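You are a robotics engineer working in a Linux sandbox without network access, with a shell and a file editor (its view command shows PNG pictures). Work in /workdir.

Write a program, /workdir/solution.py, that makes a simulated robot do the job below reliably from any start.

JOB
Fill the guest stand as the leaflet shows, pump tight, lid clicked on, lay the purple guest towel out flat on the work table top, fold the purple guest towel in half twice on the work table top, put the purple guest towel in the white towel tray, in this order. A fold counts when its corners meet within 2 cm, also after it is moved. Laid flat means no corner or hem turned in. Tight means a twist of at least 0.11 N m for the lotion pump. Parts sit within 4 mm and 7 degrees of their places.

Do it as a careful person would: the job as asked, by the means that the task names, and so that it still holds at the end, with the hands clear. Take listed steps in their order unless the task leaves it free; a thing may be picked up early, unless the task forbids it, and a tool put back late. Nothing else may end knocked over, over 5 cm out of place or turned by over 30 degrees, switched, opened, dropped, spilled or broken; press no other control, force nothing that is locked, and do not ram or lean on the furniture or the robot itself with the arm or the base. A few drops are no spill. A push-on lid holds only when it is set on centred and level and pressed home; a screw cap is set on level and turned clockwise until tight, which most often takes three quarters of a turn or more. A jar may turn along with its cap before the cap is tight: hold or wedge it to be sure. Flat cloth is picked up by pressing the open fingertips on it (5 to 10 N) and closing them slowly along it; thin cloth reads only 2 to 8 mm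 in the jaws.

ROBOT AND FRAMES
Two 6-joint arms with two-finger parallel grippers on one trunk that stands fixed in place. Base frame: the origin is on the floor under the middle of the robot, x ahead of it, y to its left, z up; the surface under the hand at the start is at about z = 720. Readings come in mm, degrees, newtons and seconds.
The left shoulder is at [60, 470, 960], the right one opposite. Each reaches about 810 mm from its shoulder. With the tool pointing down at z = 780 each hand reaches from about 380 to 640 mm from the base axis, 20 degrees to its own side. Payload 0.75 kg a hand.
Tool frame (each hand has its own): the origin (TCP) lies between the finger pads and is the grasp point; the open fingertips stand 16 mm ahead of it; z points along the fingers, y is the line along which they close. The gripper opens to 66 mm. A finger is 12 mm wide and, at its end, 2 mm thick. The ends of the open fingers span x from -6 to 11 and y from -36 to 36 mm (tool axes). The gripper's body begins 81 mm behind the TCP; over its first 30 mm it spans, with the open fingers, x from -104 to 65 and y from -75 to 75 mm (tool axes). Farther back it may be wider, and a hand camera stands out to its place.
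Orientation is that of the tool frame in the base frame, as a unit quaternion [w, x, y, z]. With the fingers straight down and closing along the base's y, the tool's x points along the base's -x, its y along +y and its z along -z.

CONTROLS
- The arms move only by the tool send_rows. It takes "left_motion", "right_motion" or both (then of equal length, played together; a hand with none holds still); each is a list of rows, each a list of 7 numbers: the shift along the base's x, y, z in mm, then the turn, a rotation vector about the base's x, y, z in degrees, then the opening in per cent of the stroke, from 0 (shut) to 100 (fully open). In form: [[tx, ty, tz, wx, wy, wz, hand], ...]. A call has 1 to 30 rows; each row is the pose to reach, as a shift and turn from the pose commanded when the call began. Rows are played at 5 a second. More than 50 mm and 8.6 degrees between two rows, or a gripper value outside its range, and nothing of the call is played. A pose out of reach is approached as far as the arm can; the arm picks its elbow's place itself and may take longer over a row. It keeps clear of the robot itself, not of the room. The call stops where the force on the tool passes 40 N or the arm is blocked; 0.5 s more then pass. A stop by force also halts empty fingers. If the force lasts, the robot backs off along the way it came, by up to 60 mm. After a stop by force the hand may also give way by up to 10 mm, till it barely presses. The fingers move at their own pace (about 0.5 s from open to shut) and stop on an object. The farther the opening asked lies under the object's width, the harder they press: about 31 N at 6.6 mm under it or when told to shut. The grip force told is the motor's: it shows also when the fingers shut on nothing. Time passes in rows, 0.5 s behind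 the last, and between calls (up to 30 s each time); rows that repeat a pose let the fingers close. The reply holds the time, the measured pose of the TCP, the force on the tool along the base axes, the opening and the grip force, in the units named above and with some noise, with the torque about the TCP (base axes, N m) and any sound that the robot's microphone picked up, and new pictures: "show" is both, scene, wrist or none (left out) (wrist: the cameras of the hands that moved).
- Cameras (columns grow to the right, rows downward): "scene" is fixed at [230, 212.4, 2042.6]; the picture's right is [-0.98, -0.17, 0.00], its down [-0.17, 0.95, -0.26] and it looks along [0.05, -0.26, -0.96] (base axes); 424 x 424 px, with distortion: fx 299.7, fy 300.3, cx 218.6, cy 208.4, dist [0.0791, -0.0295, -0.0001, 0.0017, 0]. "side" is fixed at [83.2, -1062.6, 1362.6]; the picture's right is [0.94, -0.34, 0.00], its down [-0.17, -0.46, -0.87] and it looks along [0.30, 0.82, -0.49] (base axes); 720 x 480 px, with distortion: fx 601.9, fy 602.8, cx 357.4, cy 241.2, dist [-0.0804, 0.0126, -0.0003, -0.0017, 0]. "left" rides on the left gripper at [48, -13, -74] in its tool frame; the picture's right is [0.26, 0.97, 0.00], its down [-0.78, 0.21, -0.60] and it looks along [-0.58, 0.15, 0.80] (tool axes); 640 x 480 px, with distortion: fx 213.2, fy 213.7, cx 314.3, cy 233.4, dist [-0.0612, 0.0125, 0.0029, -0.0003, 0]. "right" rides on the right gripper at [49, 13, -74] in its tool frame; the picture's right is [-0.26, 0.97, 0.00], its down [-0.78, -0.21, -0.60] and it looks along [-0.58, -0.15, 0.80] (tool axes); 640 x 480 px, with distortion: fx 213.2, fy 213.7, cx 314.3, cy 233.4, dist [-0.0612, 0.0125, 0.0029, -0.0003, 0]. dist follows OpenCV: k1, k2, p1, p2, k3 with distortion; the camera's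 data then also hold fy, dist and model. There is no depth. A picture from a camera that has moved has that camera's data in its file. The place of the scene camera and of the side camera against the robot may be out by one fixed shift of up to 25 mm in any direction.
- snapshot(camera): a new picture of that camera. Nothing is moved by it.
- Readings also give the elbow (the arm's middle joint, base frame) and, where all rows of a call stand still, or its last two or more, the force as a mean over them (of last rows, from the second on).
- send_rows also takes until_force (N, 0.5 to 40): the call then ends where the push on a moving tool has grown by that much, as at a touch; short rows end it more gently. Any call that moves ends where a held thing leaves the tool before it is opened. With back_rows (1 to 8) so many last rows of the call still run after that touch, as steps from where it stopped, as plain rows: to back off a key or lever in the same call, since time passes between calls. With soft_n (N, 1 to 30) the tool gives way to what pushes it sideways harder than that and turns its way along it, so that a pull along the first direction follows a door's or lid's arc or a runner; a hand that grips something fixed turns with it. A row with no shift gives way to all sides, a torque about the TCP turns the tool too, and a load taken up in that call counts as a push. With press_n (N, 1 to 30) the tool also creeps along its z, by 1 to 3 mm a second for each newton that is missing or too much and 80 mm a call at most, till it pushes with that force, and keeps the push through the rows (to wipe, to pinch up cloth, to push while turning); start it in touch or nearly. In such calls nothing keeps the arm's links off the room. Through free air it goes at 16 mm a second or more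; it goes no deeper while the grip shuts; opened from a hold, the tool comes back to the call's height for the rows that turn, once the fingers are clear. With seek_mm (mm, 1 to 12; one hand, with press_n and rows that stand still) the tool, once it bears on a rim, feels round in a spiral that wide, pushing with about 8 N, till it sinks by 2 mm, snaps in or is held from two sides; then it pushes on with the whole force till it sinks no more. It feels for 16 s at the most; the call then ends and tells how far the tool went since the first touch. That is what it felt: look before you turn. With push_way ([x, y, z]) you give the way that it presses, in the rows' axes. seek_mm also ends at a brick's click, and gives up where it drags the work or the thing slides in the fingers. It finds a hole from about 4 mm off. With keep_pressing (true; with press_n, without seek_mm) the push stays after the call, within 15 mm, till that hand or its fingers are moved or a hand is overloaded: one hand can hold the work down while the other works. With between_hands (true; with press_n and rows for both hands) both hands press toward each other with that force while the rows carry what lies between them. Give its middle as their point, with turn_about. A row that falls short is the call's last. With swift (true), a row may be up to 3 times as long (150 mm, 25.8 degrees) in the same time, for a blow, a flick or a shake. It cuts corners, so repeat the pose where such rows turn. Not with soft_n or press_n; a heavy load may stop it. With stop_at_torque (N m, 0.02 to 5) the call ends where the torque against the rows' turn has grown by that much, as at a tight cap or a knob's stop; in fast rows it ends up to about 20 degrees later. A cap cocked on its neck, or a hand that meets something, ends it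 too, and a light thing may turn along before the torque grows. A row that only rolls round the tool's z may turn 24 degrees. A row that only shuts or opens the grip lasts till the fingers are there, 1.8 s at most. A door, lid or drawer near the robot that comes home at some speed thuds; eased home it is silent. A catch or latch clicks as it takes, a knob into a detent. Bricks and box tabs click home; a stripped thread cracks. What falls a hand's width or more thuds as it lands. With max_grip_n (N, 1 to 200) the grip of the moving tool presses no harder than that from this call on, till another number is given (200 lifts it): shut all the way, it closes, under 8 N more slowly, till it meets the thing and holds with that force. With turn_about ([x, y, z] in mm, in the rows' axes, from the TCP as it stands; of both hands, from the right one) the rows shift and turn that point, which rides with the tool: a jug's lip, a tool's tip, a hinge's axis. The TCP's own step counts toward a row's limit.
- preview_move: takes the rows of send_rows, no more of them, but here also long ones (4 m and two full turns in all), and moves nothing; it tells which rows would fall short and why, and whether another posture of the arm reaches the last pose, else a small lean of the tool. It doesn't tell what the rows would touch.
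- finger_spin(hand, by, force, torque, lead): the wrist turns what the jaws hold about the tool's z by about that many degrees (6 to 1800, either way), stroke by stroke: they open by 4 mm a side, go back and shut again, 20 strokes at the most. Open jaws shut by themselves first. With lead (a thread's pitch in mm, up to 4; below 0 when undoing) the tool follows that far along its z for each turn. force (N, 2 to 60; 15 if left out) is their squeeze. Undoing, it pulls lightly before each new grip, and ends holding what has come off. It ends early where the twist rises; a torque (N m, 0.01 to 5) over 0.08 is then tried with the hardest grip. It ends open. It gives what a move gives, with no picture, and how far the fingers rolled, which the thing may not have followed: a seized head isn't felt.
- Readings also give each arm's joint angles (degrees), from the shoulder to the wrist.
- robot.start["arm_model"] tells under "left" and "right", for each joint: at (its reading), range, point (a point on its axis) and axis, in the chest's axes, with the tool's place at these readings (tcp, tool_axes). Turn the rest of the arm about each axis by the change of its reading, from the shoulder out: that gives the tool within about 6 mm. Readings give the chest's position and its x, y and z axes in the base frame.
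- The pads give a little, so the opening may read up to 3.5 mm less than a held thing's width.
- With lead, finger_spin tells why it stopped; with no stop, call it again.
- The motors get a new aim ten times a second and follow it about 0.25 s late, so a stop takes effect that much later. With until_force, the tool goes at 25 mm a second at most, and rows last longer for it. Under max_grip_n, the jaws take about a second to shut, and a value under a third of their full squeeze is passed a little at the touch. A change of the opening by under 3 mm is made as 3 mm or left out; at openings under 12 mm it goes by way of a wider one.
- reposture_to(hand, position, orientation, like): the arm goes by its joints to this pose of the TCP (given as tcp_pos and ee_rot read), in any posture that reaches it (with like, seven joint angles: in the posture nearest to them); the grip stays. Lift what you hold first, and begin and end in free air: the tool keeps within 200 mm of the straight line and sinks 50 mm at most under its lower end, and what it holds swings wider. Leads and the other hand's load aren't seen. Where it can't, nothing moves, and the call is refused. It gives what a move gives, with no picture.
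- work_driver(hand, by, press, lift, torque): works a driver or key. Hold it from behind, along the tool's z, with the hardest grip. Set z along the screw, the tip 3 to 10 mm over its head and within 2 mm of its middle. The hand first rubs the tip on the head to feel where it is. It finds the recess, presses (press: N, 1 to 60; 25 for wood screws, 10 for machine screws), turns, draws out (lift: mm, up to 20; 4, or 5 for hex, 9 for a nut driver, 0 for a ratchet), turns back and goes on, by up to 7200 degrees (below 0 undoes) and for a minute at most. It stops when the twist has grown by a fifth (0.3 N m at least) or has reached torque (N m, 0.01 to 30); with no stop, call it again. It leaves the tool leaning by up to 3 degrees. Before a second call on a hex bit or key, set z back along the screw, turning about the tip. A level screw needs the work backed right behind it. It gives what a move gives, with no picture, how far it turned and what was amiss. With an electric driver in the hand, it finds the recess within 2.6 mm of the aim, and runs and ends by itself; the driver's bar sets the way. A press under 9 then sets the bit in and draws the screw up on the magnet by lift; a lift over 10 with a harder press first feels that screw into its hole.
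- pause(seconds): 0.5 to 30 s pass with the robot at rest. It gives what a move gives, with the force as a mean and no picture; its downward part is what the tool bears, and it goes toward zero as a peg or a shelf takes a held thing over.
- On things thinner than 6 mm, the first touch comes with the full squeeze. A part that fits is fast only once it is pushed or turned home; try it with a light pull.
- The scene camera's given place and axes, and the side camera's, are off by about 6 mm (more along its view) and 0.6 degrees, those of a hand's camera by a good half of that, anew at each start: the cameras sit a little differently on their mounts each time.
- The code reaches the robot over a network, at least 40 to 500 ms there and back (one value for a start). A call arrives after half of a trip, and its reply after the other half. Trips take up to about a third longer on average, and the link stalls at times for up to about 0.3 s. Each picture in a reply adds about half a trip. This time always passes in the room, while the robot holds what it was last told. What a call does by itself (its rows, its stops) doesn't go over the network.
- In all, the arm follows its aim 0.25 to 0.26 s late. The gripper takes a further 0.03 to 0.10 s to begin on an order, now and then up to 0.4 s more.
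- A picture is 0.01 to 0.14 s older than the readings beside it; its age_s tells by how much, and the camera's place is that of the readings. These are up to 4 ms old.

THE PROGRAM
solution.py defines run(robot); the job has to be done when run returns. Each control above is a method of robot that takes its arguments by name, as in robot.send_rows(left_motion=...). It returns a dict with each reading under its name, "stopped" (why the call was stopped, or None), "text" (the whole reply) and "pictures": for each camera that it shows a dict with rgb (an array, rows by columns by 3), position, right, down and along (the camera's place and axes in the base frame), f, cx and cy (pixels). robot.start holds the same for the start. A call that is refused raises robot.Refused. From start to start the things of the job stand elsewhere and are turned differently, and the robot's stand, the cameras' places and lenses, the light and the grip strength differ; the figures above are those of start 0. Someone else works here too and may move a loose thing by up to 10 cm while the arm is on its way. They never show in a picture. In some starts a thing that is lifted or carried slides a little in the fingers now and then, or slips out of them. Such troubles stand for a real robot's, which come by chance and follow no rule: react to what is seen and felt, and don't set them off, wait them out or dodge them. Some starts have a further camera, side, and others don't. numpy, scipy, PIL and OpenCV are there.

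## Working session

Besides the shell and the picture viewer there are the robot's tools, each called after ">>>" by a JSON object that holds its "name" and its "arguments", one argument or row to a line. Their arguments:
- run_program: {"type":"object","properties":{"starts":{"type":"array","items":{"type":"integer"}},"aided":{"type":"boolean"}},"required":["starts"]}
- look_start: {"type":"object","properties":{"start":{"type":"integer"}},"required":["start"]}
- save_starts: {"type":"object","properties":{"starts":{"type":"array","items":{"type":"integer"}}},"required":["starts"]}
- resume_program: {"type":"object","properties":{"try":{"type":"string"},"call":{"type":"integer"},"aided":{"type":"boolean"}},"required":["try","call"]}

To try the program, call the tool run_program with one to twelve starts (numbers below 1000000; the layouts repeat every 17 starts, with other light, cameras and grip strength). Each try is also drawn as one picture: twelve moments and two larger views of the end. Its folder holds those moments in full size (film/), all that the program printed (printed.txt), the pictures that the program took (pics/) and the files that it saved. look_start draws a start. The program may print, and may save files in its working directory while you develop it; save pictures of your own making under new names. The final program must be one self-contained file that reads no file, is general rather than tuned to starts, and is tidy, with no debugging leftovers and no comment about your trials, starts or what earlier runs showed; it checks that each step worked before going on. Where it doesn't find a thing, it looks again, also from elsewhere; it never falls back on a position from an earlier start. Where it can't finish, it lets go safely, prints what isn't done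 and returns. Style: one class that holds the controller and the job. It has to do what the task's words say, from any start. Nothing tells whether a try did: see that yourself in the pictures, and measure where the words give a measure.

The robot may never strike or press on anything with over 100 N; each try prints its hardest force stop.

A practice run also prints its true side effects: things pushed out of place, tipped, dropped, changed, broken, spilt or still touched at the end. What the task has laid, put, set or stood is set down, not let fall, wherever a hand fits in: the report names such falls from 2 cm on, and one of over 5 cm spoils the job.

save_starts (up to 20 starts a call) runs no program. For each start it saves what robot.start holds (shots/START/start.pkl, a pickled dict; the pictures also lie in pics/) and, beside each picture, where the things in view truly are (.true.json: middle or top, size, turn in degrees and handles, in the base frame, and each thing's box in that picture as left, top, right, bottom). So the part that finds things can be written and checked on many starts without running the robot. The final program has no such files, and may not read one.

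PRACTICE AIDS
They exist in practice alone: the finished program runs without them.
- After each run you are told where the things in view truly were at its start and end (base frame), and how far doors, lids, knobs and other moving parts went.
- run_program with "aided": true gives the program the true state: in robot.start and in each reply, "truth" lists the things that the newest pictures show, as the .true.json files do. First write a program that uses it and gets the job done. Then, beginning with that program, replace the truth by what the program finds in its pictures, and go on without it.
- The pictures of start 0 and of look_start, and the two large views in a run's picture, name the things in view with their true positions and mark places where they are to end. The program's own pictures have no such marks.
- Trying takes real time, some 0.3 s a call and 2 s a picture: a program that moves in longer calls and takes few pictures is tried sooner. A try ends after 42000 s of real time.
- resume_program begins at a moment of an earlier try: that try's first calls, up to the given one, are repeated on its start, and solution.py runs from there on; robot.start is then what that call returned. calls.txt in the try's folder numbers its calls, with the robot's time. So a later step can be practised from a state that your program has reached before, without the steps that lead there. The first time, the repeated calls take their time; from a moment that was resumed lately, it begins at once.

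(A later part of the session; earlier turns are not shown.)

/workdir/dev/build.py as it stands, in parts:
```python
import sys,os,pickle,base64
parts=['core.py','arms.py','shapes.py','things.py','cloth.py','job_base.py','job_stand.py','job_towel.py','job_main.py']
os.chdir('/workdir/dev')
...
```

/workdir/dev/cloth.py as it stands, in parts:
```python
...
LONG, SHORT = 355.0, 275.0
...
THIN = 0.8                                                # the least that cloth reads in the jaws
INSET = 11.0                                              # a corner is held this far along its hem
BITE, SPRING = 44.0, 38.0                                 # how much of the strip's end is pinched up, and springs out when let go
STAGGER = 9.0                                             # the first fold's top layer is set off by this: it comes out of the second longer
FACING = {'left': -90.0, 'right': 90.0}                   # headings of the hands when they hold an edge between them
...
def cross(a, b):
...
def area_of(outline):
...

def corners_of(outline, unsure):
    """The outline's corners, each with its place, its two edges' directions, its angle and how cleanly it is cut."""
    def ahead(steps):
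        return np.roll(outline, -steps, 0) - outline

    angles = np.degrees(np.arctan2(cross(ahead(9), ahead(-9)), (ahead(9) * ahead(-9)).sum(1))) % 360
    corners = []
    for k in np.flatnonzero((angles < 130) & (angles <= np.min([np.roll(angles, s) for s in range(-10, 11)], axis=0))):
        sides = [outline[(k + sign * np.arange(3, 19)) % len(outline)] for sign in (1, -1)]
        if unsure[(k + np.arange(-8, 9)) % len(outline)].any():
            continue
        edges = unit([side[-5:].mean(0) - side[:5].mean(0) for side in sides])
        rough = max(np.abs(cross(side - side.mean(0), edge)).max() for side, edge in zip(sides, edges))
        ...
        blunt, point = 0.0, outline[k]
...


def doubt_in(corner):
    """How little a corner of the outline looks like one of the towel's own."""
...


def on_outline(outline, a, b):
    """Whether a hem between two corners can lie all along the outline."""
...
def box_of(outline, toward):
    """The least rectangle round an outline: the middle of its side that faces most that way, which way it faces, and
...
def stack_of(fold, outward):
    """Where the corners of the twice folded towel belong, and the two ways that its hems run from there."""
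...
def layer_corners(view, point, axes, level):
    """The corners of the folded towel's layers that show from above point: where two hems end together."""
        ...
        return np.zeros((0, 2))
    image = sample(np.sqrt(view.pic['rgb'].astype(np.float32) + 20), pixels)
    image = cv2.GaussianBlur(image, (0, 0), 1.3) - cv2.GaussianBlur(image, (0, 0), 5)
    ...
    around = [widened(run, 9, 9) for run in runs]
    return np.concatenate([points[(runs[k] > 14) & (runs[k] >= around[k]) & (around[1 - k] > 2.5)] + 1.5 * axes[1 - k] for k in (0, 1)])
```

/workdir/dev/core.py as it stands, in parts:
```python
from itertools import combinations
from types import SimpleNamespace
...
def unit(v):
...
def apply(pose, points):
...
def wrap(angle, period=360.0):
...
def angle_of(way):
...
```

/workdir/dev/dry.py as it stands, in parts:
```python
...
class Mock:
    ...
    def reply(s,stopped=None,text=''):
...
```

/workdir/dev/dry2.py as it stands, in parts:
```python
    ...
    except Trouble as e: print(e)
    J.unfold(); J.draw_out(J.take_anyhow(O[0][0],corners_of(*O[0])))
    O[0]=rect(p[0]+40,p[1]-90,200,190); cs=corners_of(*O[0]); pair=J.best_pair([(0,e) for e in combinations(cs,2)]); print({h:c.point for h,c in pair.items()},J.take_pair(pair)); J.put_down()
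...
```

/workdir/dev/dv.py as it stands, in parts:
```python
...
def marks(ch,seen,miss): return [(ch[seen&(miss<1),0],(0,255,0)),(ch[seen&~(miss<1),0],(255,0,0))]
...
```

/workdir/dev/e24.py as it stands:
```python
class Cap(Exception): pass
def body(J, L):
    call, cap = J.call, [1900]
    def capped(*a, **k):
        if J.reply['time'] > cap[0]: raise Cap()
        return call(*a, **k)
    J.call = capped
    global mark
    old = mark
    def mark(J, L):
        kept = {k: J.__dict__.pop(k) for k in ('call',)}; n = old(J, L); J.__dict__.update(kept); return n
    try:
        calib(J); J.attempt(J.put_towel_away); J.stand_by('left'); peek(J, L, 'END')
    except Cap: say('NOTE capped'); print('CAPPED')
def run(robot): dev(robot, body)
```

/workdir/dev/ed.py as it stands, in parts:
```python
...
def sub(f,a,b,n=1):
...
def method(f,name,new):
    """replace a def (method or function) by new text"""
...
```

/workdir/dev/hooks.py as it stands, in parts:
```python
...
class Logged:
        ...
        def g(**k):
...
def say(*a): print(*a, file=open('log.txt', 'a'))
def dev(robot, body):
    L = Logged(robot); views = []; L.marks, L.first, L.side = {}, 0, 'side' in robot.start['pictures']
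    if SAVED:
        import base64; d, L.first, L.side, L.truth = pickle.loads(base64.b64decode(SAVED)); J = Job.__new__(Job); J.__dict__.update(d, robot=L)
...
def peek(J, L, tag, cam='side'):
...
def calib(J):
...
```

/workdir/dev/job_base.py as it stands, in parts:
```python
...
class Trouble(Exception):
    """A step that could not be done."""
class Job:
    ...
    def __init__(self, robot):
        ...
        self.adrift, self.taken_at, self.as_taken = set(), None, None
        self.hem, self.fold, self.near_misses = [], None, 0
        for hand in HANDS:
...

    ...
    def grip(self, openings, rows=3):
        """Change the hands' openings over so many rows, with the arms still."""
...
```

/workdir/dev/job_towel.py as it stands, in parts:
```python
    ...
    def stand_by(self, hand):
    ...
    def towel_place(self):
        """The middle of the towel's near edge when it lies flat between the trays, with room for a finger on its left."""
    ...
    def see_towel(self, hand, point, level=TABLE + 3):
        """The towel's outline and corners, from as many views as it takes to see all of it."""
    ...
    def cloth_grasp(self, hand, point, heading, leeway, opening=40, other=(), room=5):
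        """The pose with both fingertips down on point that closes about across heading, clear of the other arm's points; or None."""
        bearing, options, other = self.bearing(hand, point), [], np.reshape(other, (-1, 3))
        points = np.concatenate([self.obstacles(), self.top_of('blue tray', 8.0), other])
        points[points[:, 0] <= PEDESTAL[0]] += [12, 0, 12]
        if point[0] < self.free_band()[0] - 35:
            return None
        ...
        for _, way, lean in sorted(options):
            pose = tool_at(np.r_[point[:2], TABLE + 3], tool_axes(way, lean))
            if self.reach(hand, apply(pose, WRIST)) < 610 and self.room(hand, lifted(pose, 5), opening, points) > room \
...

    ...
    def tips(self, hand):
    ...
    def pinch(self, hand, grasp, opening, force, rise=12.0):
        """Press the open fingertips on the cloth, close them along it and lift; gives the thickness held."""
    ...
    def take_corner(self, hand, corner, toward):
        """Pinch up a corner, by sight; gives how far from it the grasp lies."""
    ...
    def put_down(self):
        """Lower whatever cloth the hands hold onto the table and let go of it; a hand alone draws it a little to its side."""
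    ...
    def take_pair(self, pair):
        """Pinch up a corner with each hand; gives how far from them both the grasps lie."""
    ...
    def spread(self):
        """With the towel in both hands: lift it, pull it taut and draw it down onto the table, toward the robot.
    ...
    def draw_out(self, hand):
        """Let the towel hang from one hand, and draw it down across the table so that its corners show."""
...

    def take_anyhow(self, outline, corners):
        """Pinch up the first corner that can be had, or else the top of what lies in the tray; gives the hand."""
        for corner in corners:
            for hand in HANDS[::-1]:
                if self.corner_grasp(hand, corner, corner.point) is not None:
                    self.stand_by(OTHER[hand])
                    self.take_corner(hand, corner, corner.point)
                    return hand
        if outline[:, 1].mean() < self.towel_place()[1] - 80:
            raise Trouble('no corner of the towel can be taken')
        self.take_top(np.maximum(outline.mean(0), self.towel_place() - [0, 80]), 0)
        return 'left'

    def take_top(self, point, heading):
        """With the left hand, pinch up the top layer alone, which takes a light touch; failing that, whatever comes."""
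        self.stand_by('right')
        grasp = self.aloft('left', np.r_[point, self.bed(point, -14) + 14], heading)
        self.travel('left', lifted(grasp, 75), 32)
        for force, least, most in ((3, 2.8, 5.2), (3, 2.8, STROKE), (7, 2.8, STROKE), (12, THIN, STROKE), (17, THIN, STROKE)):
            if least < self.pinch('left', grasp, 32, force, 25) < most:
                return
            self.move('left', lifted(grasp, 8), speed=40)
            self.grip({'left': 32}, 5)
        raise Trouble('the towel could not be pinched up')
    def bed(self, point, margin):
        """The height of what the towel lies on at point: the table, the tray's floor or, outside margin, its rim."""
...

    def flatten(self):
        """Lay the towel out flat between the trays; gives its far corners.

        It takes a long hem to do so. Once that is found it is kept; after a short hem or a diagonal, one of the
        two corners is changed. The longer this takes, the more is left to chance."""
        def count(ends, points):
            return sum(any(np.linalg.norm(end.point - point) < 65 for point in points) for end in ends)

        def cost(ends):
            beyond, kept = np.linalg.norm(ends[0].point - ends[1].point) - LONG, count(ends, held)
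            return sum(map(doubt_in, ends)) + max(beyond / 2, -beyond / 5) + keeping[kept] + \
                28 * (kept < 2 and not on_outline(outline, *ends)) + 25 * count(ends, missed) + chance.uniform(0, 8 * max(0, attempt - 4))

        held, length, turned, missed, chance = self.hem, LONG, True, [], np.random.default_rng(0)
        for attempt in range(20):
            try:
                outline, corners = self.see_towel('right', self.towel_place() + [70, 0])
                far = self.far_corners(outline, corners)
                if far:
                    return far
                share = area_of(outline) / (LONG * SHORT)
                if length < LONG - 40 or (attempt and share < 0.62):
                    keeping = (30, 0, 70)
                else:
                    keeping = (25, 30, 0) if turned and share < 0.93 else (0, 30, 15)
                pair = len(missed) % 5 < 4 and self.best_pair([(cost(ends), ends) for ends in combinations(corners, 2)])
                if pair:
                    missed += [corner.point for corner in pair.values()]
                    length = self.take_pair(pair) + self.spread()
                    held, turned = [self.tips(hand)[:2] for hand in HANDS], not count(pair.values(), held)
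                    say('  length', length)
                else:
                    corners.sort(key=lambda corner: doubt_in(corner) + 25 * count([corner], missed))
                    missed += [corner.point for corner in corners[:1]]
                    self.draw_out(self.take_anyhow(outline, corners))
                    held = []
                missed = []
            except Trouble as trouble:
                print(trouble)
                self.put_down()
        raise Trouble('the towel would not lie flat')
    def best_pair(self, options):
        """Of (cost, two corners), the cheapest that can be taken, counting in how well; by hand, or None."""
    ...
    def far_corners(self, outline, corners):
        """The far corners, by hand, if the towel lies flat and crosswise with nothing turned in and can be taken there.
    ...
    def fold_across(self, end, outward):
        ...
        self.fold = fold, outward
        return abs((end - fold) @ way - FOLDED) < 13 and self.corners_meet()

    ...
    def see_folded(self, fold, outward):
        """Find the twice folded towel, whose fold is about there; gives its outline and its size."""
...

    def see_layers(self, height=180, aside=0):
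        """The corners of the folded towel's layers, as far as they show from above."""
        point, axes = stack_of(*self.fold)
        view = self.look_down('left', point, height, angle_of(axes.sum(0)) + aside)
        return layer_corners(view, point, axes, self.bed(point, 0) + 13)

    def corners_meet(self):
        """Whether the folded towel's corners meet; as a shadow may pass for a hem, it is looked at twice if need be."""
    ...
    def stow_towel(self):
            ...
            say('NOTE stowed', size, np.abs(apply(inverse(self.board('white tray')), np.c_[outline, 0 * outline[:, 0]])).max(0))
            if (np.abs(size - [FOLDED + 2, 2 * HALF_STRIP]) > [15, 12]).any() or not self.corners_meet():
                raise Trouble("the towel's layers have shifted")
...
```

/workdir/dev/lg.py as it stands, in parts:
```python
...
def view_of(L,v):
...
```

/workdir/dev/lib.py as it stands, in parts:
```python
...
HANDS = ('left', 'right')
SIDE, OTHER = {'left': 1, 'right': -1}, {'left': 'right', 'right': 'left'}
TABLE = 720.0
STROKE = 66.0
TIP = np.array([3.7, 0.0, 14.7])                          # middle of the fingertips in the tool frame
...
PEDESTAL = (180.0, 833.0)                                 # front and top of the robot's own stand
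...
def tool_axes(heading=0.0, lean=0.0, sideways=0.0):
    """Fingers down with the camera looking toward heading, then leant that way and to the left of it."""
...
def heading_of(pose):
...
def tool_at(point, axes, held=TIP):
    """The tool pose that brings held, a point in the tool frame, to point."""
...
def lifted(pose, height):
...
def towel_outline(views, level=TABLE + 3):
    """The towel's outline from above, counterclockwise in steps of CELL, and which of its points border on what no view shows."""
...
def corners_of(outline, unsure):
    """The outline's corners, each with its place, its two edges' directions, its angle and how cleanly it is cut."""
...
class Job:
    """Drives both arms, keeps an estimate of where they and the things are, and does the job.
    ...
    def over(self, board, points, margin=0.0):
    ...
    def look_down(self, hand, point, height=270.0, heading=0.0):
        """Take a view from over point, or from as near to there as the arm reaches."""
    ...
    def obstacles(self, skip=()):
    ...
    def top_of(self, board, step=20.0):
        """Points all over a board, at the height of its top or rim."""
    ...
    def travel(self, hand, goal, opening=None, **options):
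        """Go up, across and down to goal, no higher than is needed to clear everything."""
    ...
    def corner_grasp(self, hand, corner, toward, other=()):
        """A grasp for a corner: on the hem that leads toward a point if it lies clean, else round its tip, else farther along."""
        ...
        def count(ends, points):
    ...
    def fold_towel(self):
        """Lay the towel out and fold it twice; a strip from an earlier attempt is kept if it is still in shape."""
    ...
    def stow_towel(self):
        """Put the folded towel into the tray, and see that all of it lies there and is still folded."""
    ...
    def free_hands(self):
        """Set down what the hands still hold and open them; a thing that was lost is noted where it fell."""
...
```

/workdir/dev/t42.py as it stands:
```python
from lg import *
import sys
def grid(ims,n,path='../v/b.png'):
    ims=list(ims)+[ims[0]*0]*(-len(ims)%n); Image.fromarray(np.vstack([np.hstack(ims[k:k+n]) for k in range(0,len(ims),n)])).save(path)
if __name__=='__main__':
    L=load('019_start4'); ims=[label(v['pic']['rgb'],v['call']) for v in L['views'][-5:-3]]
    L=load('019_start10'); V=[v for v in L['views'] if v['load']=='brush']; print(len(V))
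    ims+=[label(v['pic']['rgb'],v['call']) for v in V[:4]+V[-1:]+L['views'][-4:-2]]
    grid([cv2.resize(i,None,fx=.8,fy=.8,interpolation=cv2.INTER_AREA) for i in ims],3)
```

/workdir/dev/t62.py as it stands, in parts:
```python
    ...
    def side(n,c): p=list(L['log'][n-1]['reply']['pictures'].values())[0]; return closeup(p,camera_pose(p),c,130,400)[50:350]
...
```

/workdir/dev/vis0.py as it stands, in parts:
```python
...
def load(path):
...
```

```bash
cd /workdir/dev && cat > t102.py <<'E'
from dd import *
for n in sys.argv[1:]:
 for d in sorted(glob.glob(f'../runs/{n}_*')):
    T=open(d+'/log.txt').read().splitlines(); row=[]
    for i,l in enumerate(T):
        if l.startswith('seen'):
            o=float(l.split(']] ')[1].split()[0]); k=T[i-1].count('([')
            if i+1<len(T) and T[i+1].startswith(('  strip','NOTE stowed')): continue
            row.append('%d'%(o*100)+('' if o<0.9 else '/%d'%k))
        elif l.startswith('  length'): L=float(l.split()[1]); row.append('s' if L<315 else 'L' if L<375 else 'D')
        elif l.startswith('NOTE deep'): row.append('FOLD')
    print(n,d.split('start')[1],' '.join(row[:70]))
E
python t102.py 052 053 054 055 056
```

```text
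052 17 30 19 19 s 55 D 37 s 22 22 22 s 26 D 48 48 D 52 L 96/4 D 87 L 100/4
052 19 30 s 94/3 L 95/4 L 100/4 31 s 49 s 43 s 78 L 91/4 92/4 s 82
052 21 
052 22 30 L 90/4 L 97/7 L 96/4
052 23 
052 27 
052 29 30 L 83 L 85 D 97/4 D 96/4 D 88 L 92/4 D 91/4 D 98/4
052 30 
052 32 
052 33 30 D 49 L 94/4 L 89 L 96/4 L 91/4 L 99/4 51 L 51 L 46 L 47 L 56 56 L 56 L 97/4 28 s 76 L 88 28 42 s 81 s 83 84 84 84 85 85 85 86 86 87 87 87 87 87 L 46 L 86 L 94/4 L 94/4 L 97/4
053 17 30 36 s 39 s 68 64 L 37 37 37 36 D 52 53 s 96/4 96/4 96/4 36 s 46 46 L 86 L 87 L 88
053 19 30 D 46 s 99/4 L 98/4 FOLD
053 20 30 30 L 43 L 46 L 44 L 45 s 79 D 52 D 52 D 50 D 50 L 49 L 50 49 45 45
053 21 30 30 D 49 s 86 L 77 L 88 L 96/4 L 100/4 FOLD
053 23 30 D 48 s 84 L 99/4 L 98/4 FOLD
053 25 30 D 50 s 97/4 L 99/4 L 98/4 FOLD 28 20 38 s 46 s 50 47 L 85 72 72 49
053 27 30 D 54 s 99/4 L 98/4 FOLD
053 28 30 s 56 L 90/4 L 96/4 L 97/4 L 98/4 FOLD
053 30 30 31 31 34 s 51 s 50 s 82 L 84 L 98/4 FOLD
053 31 30 22 22 27 27 23 25 s 65 D 56 L 99/3 L 99/4 FOLD 28 36 66 53 D 43
053 32 30 30 s 66 L 84 L 100/4 FOLD
053 33 30 s 44 L 85 L 84 L 84 L 98/4 L 81 D 86 87 L 92/4 L 86 L 90/4 L 87
054 34 30 L 87 82 83 34 L 86 L 85 L 100/4 FOLD
054 35 30 s 74 L 94/4 L 99/4 FOLD
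054 36 30 s 56 L 84 L 99/4 FOLD
054 37 30 30 D 52 54 s 66 s 70 78 99/4 FOLD
054 38 30 30 s 83 L 98/7 L 94/4 L 100/4 FOLD
054 39 30 s 84 L 98/4 D 99/4 FOLD
054 40 30 30 37 37 D 69 D 66 L 97/4 D 97/4 L 98/4 L 95/4 L 100/4 L 98/4 L 99/6 L 98/4 L 96/4 L 98/4 L 99/4
054 41 30 D 47 s 94/4 s 99/4 s 89 86 86 34 34 34 28 D 51 L 91/4 L 99/4 FOLD
054 42 30 24 L 60 s 35 D 51 s 88 L 87 s 62 s 75 75 L 99/4 FOLD
054 43 30 D 48 L 99/4 FOLD
054 44 30 D 48 s 86
054 45 30 s 68 L 98/4 FOLD
055 46 30 D 50 L 47 L 99/4 FOLD 38 D 45 48 L 40
055 47 30 D 50 s 83 83 D 46 s 89 s 64 s 83 s 94/4 L 97/4 L 98/4 FOLD 34 s 52 22 s 62 62
055 48 30 s 71 L 98/4 L 99/4 FOLD 36 D 55 s 50 D 47
055 49 30 s 53 66 66 33 D 44 s 87 21 37 s 71 L 97/4 FOLD 45 45 L 45 s 56 L 81
055 50 
055 51 30 s 77 L 84 L 95/4 L 99/4 FOLD
055 52 30 D 48 L 89 L 100/4 FOLD 33 D 54 s 59 D 53
055 53 30 L 86 s 81 L 99/4 FOLD 37 37 s 78 s 100/4 L 100/4
055 54 30 D 48 L 99/4 FOLD
055 57 30 D 47 L 99/4 FOLD
055 58 30 D 51 s 96/4 D 99/4 FOLD
055 61 30 D 48 25 D 47 s 84 s 63 s 96/4 L 98/4 L 97/4 FOLD 49 s 83 75 75 30 30
056 62 30 s 49 D 50 L 97/4 FOLD
056 63 30 D 47 s 91/4 D 99/4 FOLD
056 64 30 s 73 L 64 L 90/4 L 100/4 100/4 FOLD 27 28 28 28 28 28 28 28 28 28
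056 65 30 s 67 35 L 72 s 74 L 80 L 99/4 FOLD 26 36 D 57 D 36 36 36 36 36 36 36 36 36 36 36 36 36 36 36 36 36 36 36 36 36 36 36 36 36 36 36 36 36 36 36 36 36 36 36 36 36 36 36 36 36 36 36 36 36 36 36
056 66 30 28 L 72 72 L 96/3 L 96/3 L 97/3 L 96/3 L 96/3 L 97/3 L 97/3 L 97/3 L 95/3 L 97/3 s 99/3 s 91/4 91/4 91/4 40 s 80 L 79 L 80 L 81 81 L 80 80 L 81 81 L 83 83 L 83
056 67 30 D 47 L 40 s 74 L 98/4 FOLD 27 39 D 51 s 72 D 45 L 98/4 FOLD 27 35 D 51 s 76 s 66 D 59 L 100/4 FOLD
056 68 30 32 L 74 L 97/4 FOLD
056 69 30 D 52 s 64 D 52 s 81 82 80 46 45 38 36 s 66 D 52 s 86 s 85 D 51 L 97/4 FOLD 27 27 33 51 s 55 s 59 s 70 L 75
056 70 30 s 80 L 89 L 99/4 FOLD 26 26 26 26 26 D 31 24 24 24 32 s 37 s 28 D 55 L 100/4 FOLD 26 26 26 26
056 71 30 30 30 42 D 54 L 97/4 FOLD 27 27 28 28 28 28 28 28 28 28 28 28
056 72 30 30 D 49 s 96/4 L 98/4 FOLD
056 73 30 33 D 49 s 100/4 L 99/4 FOLD
```

```bash
cd /workdir; cd dev; python ed.py job_stand.py room way_round other_arm; grep -n -A16 "^def hand_boxes" *.py | grep -v "^lib" | head -20
```

```text
    def room(self, hand, pose, opening, points, with_load=False):
        """The least distance of the hand, and of its load if asked, from the points."""
        points = points[np.linalg.norm(points - pose[:3, 3], axis=1) < 240]
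        if not len(points):
            return 100.0
        room = room_between(hand_boxes(hand, opening), pose, points)
        if with_load and hand == 'right' and self.load:
            local = apply(inverse(pose @ self.in_hand), points)
            radius, length = BULK[self.load]
            beyond = np.c_[np.hypot(local[:, 0], local[:, 1]) - radius, -local[:, 2], local[:, 2] - length]
            room = min(room, np.linalg.norm(beyond.clip(0), axis=1).min())
        return room

    def way_round(self, hand, start, goal):
        """Poses from start, about where the hand is, to goal, along which the joints turn evenly and so stay in range."""
        first, last = (within_range(self.arm[hand], q) for q, _ in (self.joints_for(hand, start), self.joints_at(hand, goal)))
        return [self.pose(hand, q) for q in np.linspace(first, last, int(2 + np.abs((last - first) / [2, 2, 3, 6, 4, 9]).max()))]

    def other_arm(self, hand):
        return arm_points(OTHER[hand], self.arm[OTHER[hand]], self.pose(OTHER[hand]))

--
things.py:204:def hand_boxes(hand, opening):
things.py-205-    """Boxes, as lowest and highest corners in the tool frame, that hold the fingers, the body and the cameras."""
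things.py-206-    side = 1 if hand == 'right' else -1
things.py-207-    boxes = [((-32, -76, -112), (32, 76, -79)), ((-106, -25, -140), (0, 25, -79)), ((-40, -40, -220), (40, 40, -112)),
things.py-208-             ((25, 13 * side - 17, -110), (67, 13 * side + 17, -60))]
things.py-209-    for back, front, inner, outer, low, high in ((-6, 11, 0, 4.5, 8, 16), (-9, 12, 0, 8.5, 0, 8), (-14, 16, 1.5, 17, -20, 0),
things.py-210-                                                 (-23, 22, 3.5, 27, -45, -20), (-27, 27, 6, 29, -66, -45), (-27, 27, 0, 42, -80, -66)):
things.py-211-        boxes += [((back, opening / 2 + inner, low), (front, opening / 2 + outer, high)),
things.py-212-                  ((back, -opening / 2 - outer, low), (front, -opening / 2 - inner, high))]
things.py-213-    return np.array(boxes, float)
things.py-214-
things.py-215-
things.py-216-def surface_of(cylinders):
things.py-217-    """Points on upright cylinders (x, y, radius, foot, top)."""
things.py-218-    rings = [ring((x, y, z), radius, 16)[:, 0] for x, y, radius, foot, top in cylinders
things.py-219-             for z in np.linspace(foot, top, int(2 + (top - foot) / 12))]
things.py-220-    return np.concatenate(rings + [ring((x, y, top), radius / 2, 6)[:, 0] for x, y, radius, _, top in cylinders])
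```

```bash
cd /workdir/dev && python t65.py 056_start65:331:338 | cut -c1-120; cat > t103.py <<'E'
from dd import *
import lib
lib.say=print
def job_at(run,n):
    d=pickle.loads(pickle.load(open(f'../runs/{run}/marks.pkl','rb'))[n])[0]; J=Job.__new__(Job); J.__dict__.update(d); return J
if __name__=='__main__':
    run='056_start65'; L=load(run); J=job_at(run,331)
    for v in L['views']:
        if 331<v['call']<335:
            cs=corners_of(*towel_outline([view_of(L,v)])); print(v['call'],v['hand'],[(c.point.round(),round(c.angle),round(c.flaw),J.corner_grasp(v['hand'],c,c.point) is not None) for c in cs])
E
python t103.py; python t77.py 056_start65:333,334
```

```text
056_start65:331:338
332 r 14 [-110. -274.  -56.  -28.    2.   49.  100.] -> [ 304. -274.  968.] [ 39.  -6. 115.  -1.  71. -14.] [3. 4. 1.] 
333 l 16 [ 200. -209. -175.    0.    1.  -31.  100.] -> [535. 160. 812.] [34. 56. 47. -3. 80.  4.] [-3.  1. -1.] 
334 l 16 [-201.  205.  175.   -0.   -1.   31.  100.] -> [336. 360. 996.] [ 24.  -9. 112.  -3.  79.  25.] [ 2. -0. -1.] 
335 r 11 [ 51. 194.  25.  -2.  11. -50. 100.] -> [355. -82. 988.] [50. 32. 58.  8. 96. 47.] [-2. -3. -0.] 
336 r 8 [ 55.  77.  26.  21. -23.  -2. 100.] -> [ 411.   -4. 1010.] [52. 29. 61.  2. 64. 49.] [2. 2. 1.] 
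338 r 14 [-107. -271.  -52.  -28.    2.   49.  100.] -> [ 303. -274.  968.] [ 39.  -6. 115.  -1.  70. -13.] [4. 3. 2.] 
333 left []
1
```

```bash
cd /workdir/dev && cat > p142.py <<'E'
from ed import *
f='cloth.py'
sub(f,"BITE, SPRING = 44.0, 38.0 ","BITE, SPRING = 44.0, 43.0 ")
sub(f,"STAGGER = 9.0  ","STAGGER = 10.0 ")
sub(f,"astype(np.float32) + 20)","astype(np.float32) + 5)")
sub(f,"(around[1 - k] > 2.5)","(around[1 - k] > 7)")
s=open(f).read(); a=s.index('def corners_of'); b=s.index('def doubt_in')
s=s[:a]+'''def bends_of(outline, steps, most):
    """Where the outline, taken so many steps either way, makes its sharpest angles, and these are under most."""
    on, back = (np.roll(outline, k, 0) - outline for k in (-steps, steps))
    angles = np.degrees(np.arctan2(cross(on, back), (on * back).sum(1))) % 360
    return np.flatnonzero((angles < most) & (angles <= np.min([np.roll(angles, k) for k in range(-steps - 1, steps + 2)], axis=0)))


def corner_at(outline, k, skip):
    """The corner at a bend of the outline: its place, its two edges' directions, its angle and how cleanly it is cut."""
    sides = [outline[(k + sign * (skip + np.arange(16))) % len(outline)] for sign in (1, -1)]
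    edges = unit([side[-5:].mean(0) - side[:5].mean(0) for side in sides])
    rough = max(np.abs(cross(side - side.mean(0), edge)).max() for side, edge in zip(sides, edges))
    angle = np.degrees(np.arctan2(cross(*edges), edges[0] @ edges[1])) % 360
    blunt, point = 0.0, outline[k]
    if 40 < angle < 140:
        meeting = sides[0].mean(0) + edges[0] * cross(sides[1].mean(0) - sides[0].mean(0), edges[1]) / cross(*edges)
        blunt = np.linalg.norm(meeting - point)
        point = meeting if blunt < 6 else point
    return SimpleNamespace(point=point, edges=edges, inward=unit(edges.sum(0)), angle=angle, flaw=rough + blunt, index=k)


def corners_of(outline, unsure):
    """The outline's corners in their order: the sharp ones, and round ones where there is no sharp one."""
    corners = []
    for steps, skip, most, apart in ((9, 3, 130, 0), (24, 14, 120, 30)):
        for k in bends_of(outline, steps, most):
            corner = corner_at(outline, k, skip)
            corner.flaw = max(corner.flaw, skip - 3)
            if corner.angle < most + 5 and not unsure[(k + np.arange(-8, 9)) % len(outline)].any() \\
                    and all(abs(wrap(k - other.index, len(outline))) >= apart for other in corners):
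                corners.append(corner)
    return sorted(corners, key=lambda corner: corner.index)


'''+s[b:]
open(f,'w').write(s)
f='job_towel.py'
method(f,'take_top','')
method(f,'take_anyhow','''    def take_anyhow(self, outline, corners):
        """Pinch up the first of the corners that can be had, or else any part of the hem; gives the hand."""
        for corner, hand in product(corners, HANDS[::-1]):
            if self.corner_grasp(hand, corner, corner.point) is not None:
                self.stand_by(OTHER[hand])
                self.take_corner(hand, corner, corner.point)
                return hand
        for inside, k in product((12, 45), self.chance.choice(len(outline), 25)):
            along = unit(outline[k] - outline[k - 8])
            point = outline[k - 4] + inside * np.array([-along[1], along[0]])
            hand = self.hand_for(point)
            grasp = self.cloth_grasp(hand, point, angle_of(along), 10)
            if grasp is not None:
                self.stand_by(OTHER[hand])
                self.travel(hand, lifted(grasp, 75), 40)
                if self.pinch(hand, grasp, 40, 12, 20) > THIN:
                    return hand
                break
        raise Trouble('the towel could not be pinched up')

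    def hand_for(self, point):
        return 'left' if point[1] > self.towel_place()[1] + 60 else 'right'
''')
sub('core.py','from itertools import combinations','from itertools import combinations, product')
sub('job_base.py',"self.hem, self.fold, self.near_misses = [], None, 0","self.hem, self.fold, self.near_misses, self.chance = [], None, 0, np.random.default_rng(0)")
sub(f,"""        points = np.concatenate([self.obstacles(), self.top_of('blue tray', 8.0), other])
        points[points[:, 0] <= PEDESTAL[0]] += [12, 0, 12]
""","""        points, in_tray = np.r_[self.obstacles(), self.top_of('blue tray', 8.0)], self.over('white tray', np.r_[point[:2], TABLE], -32)
        if in_tray:
            points = np.r_[points, self.top_of('white tray', 6.0)]
            points = points[~self.over('white tray', points, -8)]
        points = np.r_[points + (points[:, :1] <= PEDESTAL[0]) * np.array([12, 0, 12]), other]
""")
sub(f,"pose = tool_at(np.r_[point[:2], TABLE + 3], tool_axes(way, lean))","pose = tool_at(np.r_[point[:2], TABLE + 3 + 4 * in_tray], tool_axes(way, lean))")
method(f,'see_layers','''    def see_layers(self, height=180, aside=0):
        """The corners of the folded towel's layers, as far as they show from above."""
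        point, axes = stack_of(*self.fold)
        self.stand_by(OTHER[self.hand_for(point)])
        view = self.look_down(self.hand_for(point), point - 5 * axes.sum(0), height, angle_of(axes.sum(0)) + aside)
        return layer_corners(view, point, axes, self.bed(point, 0) + 13)
''')
method(f,'unfold','''    def take_upper(self, point, axes):
        """Pinch up the upper layers at the folded towel's corner, feeling for the height at which the others stay; gives the hand or None."""
        corner = SimpleNamespace(point=point, edges=axes, inward=unit(axes.sum(0)), angle=90, flaw=0)
        hand, height = self.hand_for(point), 16
        grasp = self.corner_grasp(hand, corner, self.fold[0])
        if grasp is None:
            return None
        self.stand_by(OTHER[hand])
        self.travel(hand, lifted(grasp, 90), 40)
        for most in (6.5, 6.5, 9.5, 9.5, STROKE, STROKE):
            gap = self.pinch(hand, lifted(grasp, height), 40, 3, 40 - height)
            peek(self, self.robot, 'upper %d' % height)
            if 2.8 < gap < most:
                return hand
            self.grip({hand: 40}, 5)
            height += 4 if gap > 2.8 else -5
        return None

    def unfold(self):
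        """Lift the twice folded towel by a corner and draw it out on the table."""
        outline = self.see_folded(*self.fold)[0]
        hand = self.take_upper(*stack_of(*self.fold)) or self.take_anyhow(outline, [])
        self.fold, self.hem = None, []
        self.draw_out(hand)
''')
sub(f,"> [15, 12]).any()","> [22, 18]).any()")
sub(f,"FOLDED) < 13 and","FOLDED - 3) < 14 and")
method(f,'flatten','''    def flatten(self):
        """Lay the towel out flat between the trays; gives its far corners.

        It takes a long hem to do so. Once that is found it is kept while that helps; after a short hem or a
        diagonal, one of the two corners is changed. The longer this takes, the more is left to chance."""
        def count(ends, points):
            return sum(np.linalg.norm(end.point - point) < 65 for end, point in product(ends, points))

        def cost(ends):
            beyond, kept = np.linalg.norm(ends[0].point - ends[1].point) - LONG, min(2, count(ends, held))
            return sum(map(doubt_in, ends)) + max(beyond / 2, -beyond / 5) + keeping[kept] + 25 * count(ends, missed) + \\
                (20 * again if kept == 2 else 28 * (not on_outline(outline, *ends))) + self.chance.uniform(0, np.clip(6 * (attempt - 4), 0, 36))

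        held, length, turned, again, missed = self.hem, LONG, True, 0, []
        for attempt in range(24):
            try:
                outline, corners = self.see_towel('right', self.towel_place() + [70, 0])
                far = self.far_corners(outline, corners)
                if far:
                    return far
                share = area_of(outline) / (LONG * SHORT)
                if length < LONG - 40 or (attempt and share < 0.62):
                    keeping = (30, 0, 70)
                else:
                    keeping = (25, 30, 0) if turned and share < 0.93 else (0, 30, 15)
                pair = len(missed) < 4 and self.best_pair([(cost(ends), ends) for ends in combinations(corners, 2)])
                if pair:
                    missed += [corner.point for corner in pair.values()]
                    length, kept = self.take_pair(pair) + self.spread(), count(pair.values(), held)
                    held, turned, again = [self.tips(hand)[:2] for hand in HANDS], not kept, (again + 1) * (kept > 1)
                    say('  length', length)
                else:
                    corners = sorted((c for c in corners if count([c], missed) < 3), key=lambda c: doubt_in(c) + 25 * count([c], missed))
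                    missed += [corner.point for corner in corners]
                    self.draw_out(self.take_anyhow(outline, corners))
                    held = []
                missed = []
            except Trouble as trouble:
                print(trouble)
                self.put_down()
        raise Trouble('the towel would not lie flat')
''')
E
PYTHONPATH=. python p142.py; python build.py e24.py;  sed -i 's/J.unfold(); J.draw_out(J.take_anyhow(O\[0\]\[0\],corners_of(\*O\[0\])))/J.unfold(); J.draw_out(J.take_anyhow(O[0][0],[]))/' dry2.py; python dry2.py 0 4 2>&1 | grep -v "NOTE [dahs][esl h]" | tail; cat > t104.py <<'E'
from t103 import *
import time
lib.say=lambda *a:None
for x in sys.argv[1:]:
    run,cs=x.split(':'); L=load(run)
    for k in map(int,cs.split(',')):
        J=job_at(run,k); J.chance=np.random.default_rng(0)
        vs=[view_of(L,v) for v in L['views'] if k-6<v['call']<=k and v['pose'][2,3]>920]; o,u=towel_outline(vs,723+13*('f' in os.environ)); cs=corners_of(o,u)
        if 'f' in os.environ:
            *J.fold,size=box_of(o,[0,1]); p,ax=stack_of(*J.fold); h=J.hand_for(p); g=J.corner_grasp(h,SimpleNamespace(point=p, edges=ax, inward=unit(ax.sum(0)), angle=90, flaw=0),J.fold[0])
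            print(run,k,size,p,h,None if g is None else ((apply(g,TIP)[:2]-p)@ax.T,heading_of(g),np.degrees(np.arccos(-g[2,2]))))
        else: print(run,k,[(c.point.round().astype(int).tolist(),round(c.angle),round(c.flaw)) for c in cs])
E
python t104.py 056_start66:95,227,331,360,473,524,562 056_start65:331; f=1 python t104.py 056_start70:166,553 056_start64:195 056_start65:235 056_start69:460 056_start71:152
```

```text
NOTE layers 2 7 85
{'left': array([494.,  30.]), 'right': array([ 294., -160.])} 32.55764119219941
ok 435.0 6.107114758
4 [254. -88.] 32.55764119219941 362.0083130564204
NOTE layers 2 7 56
True
NOTE stowed [178. 144.] [ 79.  95. 720.]
NOTE layers 2 7 86
{'left': array([494.,  12.]), 'right': array([ 294., -178.])} 32.55764119219941
ok 434.6 6.284901049000001
056_start66 95 [([256, -267], 81, 4), ([499, -258], 103, 11), ([511, 98], 91, 3), ([238, 85], 80, 6)]
056_start66 227 [([268, -271], 85, 3), ([523, 100], 93, 3), ([254, 86], 80, 4)]
056_start66 331 [([268, -261], 85, 3), ([524, -243], 107, 11), ([525, 106], 91, 2), ([260, 92], 78, 5)]
056_start66 360 [([296, -292], 74, 4), ([641, -189], 87, 3), ([219, -23], 88, 4)]
056_start66 473 [([264, -268], 79, 5), ([483, -266], 91, 3), ([263, 96], 88, 4)]
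056_start66 524 [([267, -265], 82, 5), ([487, -276], 90, 3), ([490, 71], 129, 4), ([264, 91], 85, 4)]
056_start66 562 [([262, -269], 75, 6), ([489, -269], 90, 3), ([263, 91], 74, 7)]
056_start65 331 [([527, -31], 86, 20), ([542, 172], 80, 6), ([246, 78], 47, 7)]
056_start70 166 [181.9 148.3] [417.9 157.2] left (array([12., 11.]), np.float64(-63.07428932189942), np.float64(0.0))
056_start70 553 [178.3 148.3] [421.9 147.6] left (array([12., 11.]), np.float64(-59.068378448486314), np.float64(0.0))
056_start64 195 [191.1 142.2] [ 278.1 -193.1] right (array([12., 11.]), np.float64(95.26898050308228), np.float64(1.2074182697257333e-06))
056_start65 235 [187.8 141.8] [ 280.4 -133.1] right (array([12., 11.]), np.float64(92.26135110855103), np.float64(0.0))
056_start69 460 [176.4 156.5] [342.7 213.6] left (array([12., 11.]), np.float64(82.17144012451172), np.float64(0.0))
056_start71 152 [197.2 147.9] [ 281.7 -143.8] right (array([12., 11.]), np.float64(93.91805005073547), np.float64(1.2074182697257333e-06))
```

```bash
cd /workdir/dev && cat > p143.py <<'E'
from ed import *
f='cloth.py'
sub(f,"((9, 3, 130, 0), (24, 14, 120, 30)):\n        for k in bends_of(outline, steps, most):","((9, 3, 135, 0), (28, 17, 125, 34)):\n        for k in bends_of(outline, steps):")
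sub(f,"corner.angle < most + 5","corner.angle < most")
sub(f,"corner.flaw = max(corner.flaw, skip - 3)","corner.flaw = max(corner.flaw, skip - 5)")
sub(f,'''def bends_of(outline, steps, most):
    """Where the outline, taken so many steps either way, makes its sharpest angles, and these are under most."""''','''def bends_of(outline, steps):
    """Where the outline, taken so many steps either way, makes its sharpest angles."""''')
sub(f,"(angles < most) &","(angles < 130) &")
E
PYTHONPATH=. python p143.py; python build.py e24.py; python t104.py 056_start66:95,227,331,360,473,524,562 056_start65:331,265,298 056_start69:128,9
```

```text
056_start66 95 [([256, -267], 81, 4), ([499, -258], 102, 12), ([511, 98], 91, 3), ([238, 85], 80, 6)]
056_start66 227 [([268, -271], 85, 3), ([524, -254], 111, 12), ([523, 100], 93, 3), ([254, 86], 80, 4)]
056_start66 331 [([268, -261], 85, 3), ([518, -249], 109, 12), ([525, 106], 91, 2), ([260, 92], 78, 5)]
056_start66 360 [([296, -292], 74, 4), ([641, -189], 87, 3), ([551, 55], 106, 12), ([219, -23], 88, 4)]
056_start66 473 [([264, -268], 79, 5), ([483, -266], 91, 3), ([472, 78], 101, 13), ([263, 96], 88, 4)]
056_start66 524 [([267, -265], 82, 5), ([487, -276], 90, 3), ([490, 71], 129, 4), ([264, 91], 85, 4)]
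056_start66 562 [([262, -269], 75, 6), ([489, -269], 90, 3), ([479, 76], 103, 12), ([263, 91], 74, 7)]
056_start65 331 [([524, -33], 78, 25), ([542, 172], 80, 6), ([246, 78], 47, 7)]
056_start65 265 [([415, -211], 85, 5), ([508, -138], 105, 3), ([416, 40], 121, 11), ([332, 117], 58, 13), ([297, 10], 113, 12)]
056_start65 298 [([290, -259], 101, 4), ([373, -290], 27, 4), ([505, 12], 91, 4), ([264, 126], 26, 2)]
056_start69 128 [([298, -244], 93, 3), ([621, -86], 91, 5), ([552, 79], 126, 9), ([522, 113], 90, 2), ([226, -23], 99, 18)]
056_start69 9 [([342, -184], 84, 3), ([463, -165], 70, 9), ([471, -149], 53, 9), ([568, -42], 69, 9), ([408, 10], 98, 5), ([393, 21], 99, 4), ([346, 18], 34, 4)]
```

```bash
cd /workdir/dev && sed -i "s/^    if SAVED:$/    if SAVED and robot.start['time'] > 1:/" hooks.py && cat > e25.py <<'E'
class Cap(Exception): pass
def body(J, L):
    resumed = J.reply['time'] > 1
    call, cap = J.call, [J.reply['time'] + 420 if resumed else 1400]
    def capped(*a, **k):
        if J.reply['time'] > cap[0]: raise Cap()
        return call(*a, **k)
    J.call = capped
    global mark
    old = mark
    def mark(J, L):
        kept = {k: J.__dict__.pop(k) for k in ('call',)}; n = old(J, L); J.__dict__.update(kept); return n
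    try:
        if resumed:
            J.chance = np.random.default_rng(0); J.hem = [np.array([256, -257.]), np.array([245, 85.])]; J.flatten(); say('NOTE flat'); return
        calib(J)
        try:
            J.fold_towel()
            if int(L.start['pictures']['left']['f'] * 10) % 2: J.stow_towel()
        except Trouble as t: print(t); J.free_hands()
        say('NOTE forced', J.reply['time'])
        J.attempt(J.put_towel_away); J.stand_by('left'); peek(J, L, 'END')
    except Cap: say('NOTE capped'); print('CAPPED')
def run(robot): dev(robot, body)
E
python build.py e25.py 056_start66:95
```

```text
(no output)
```

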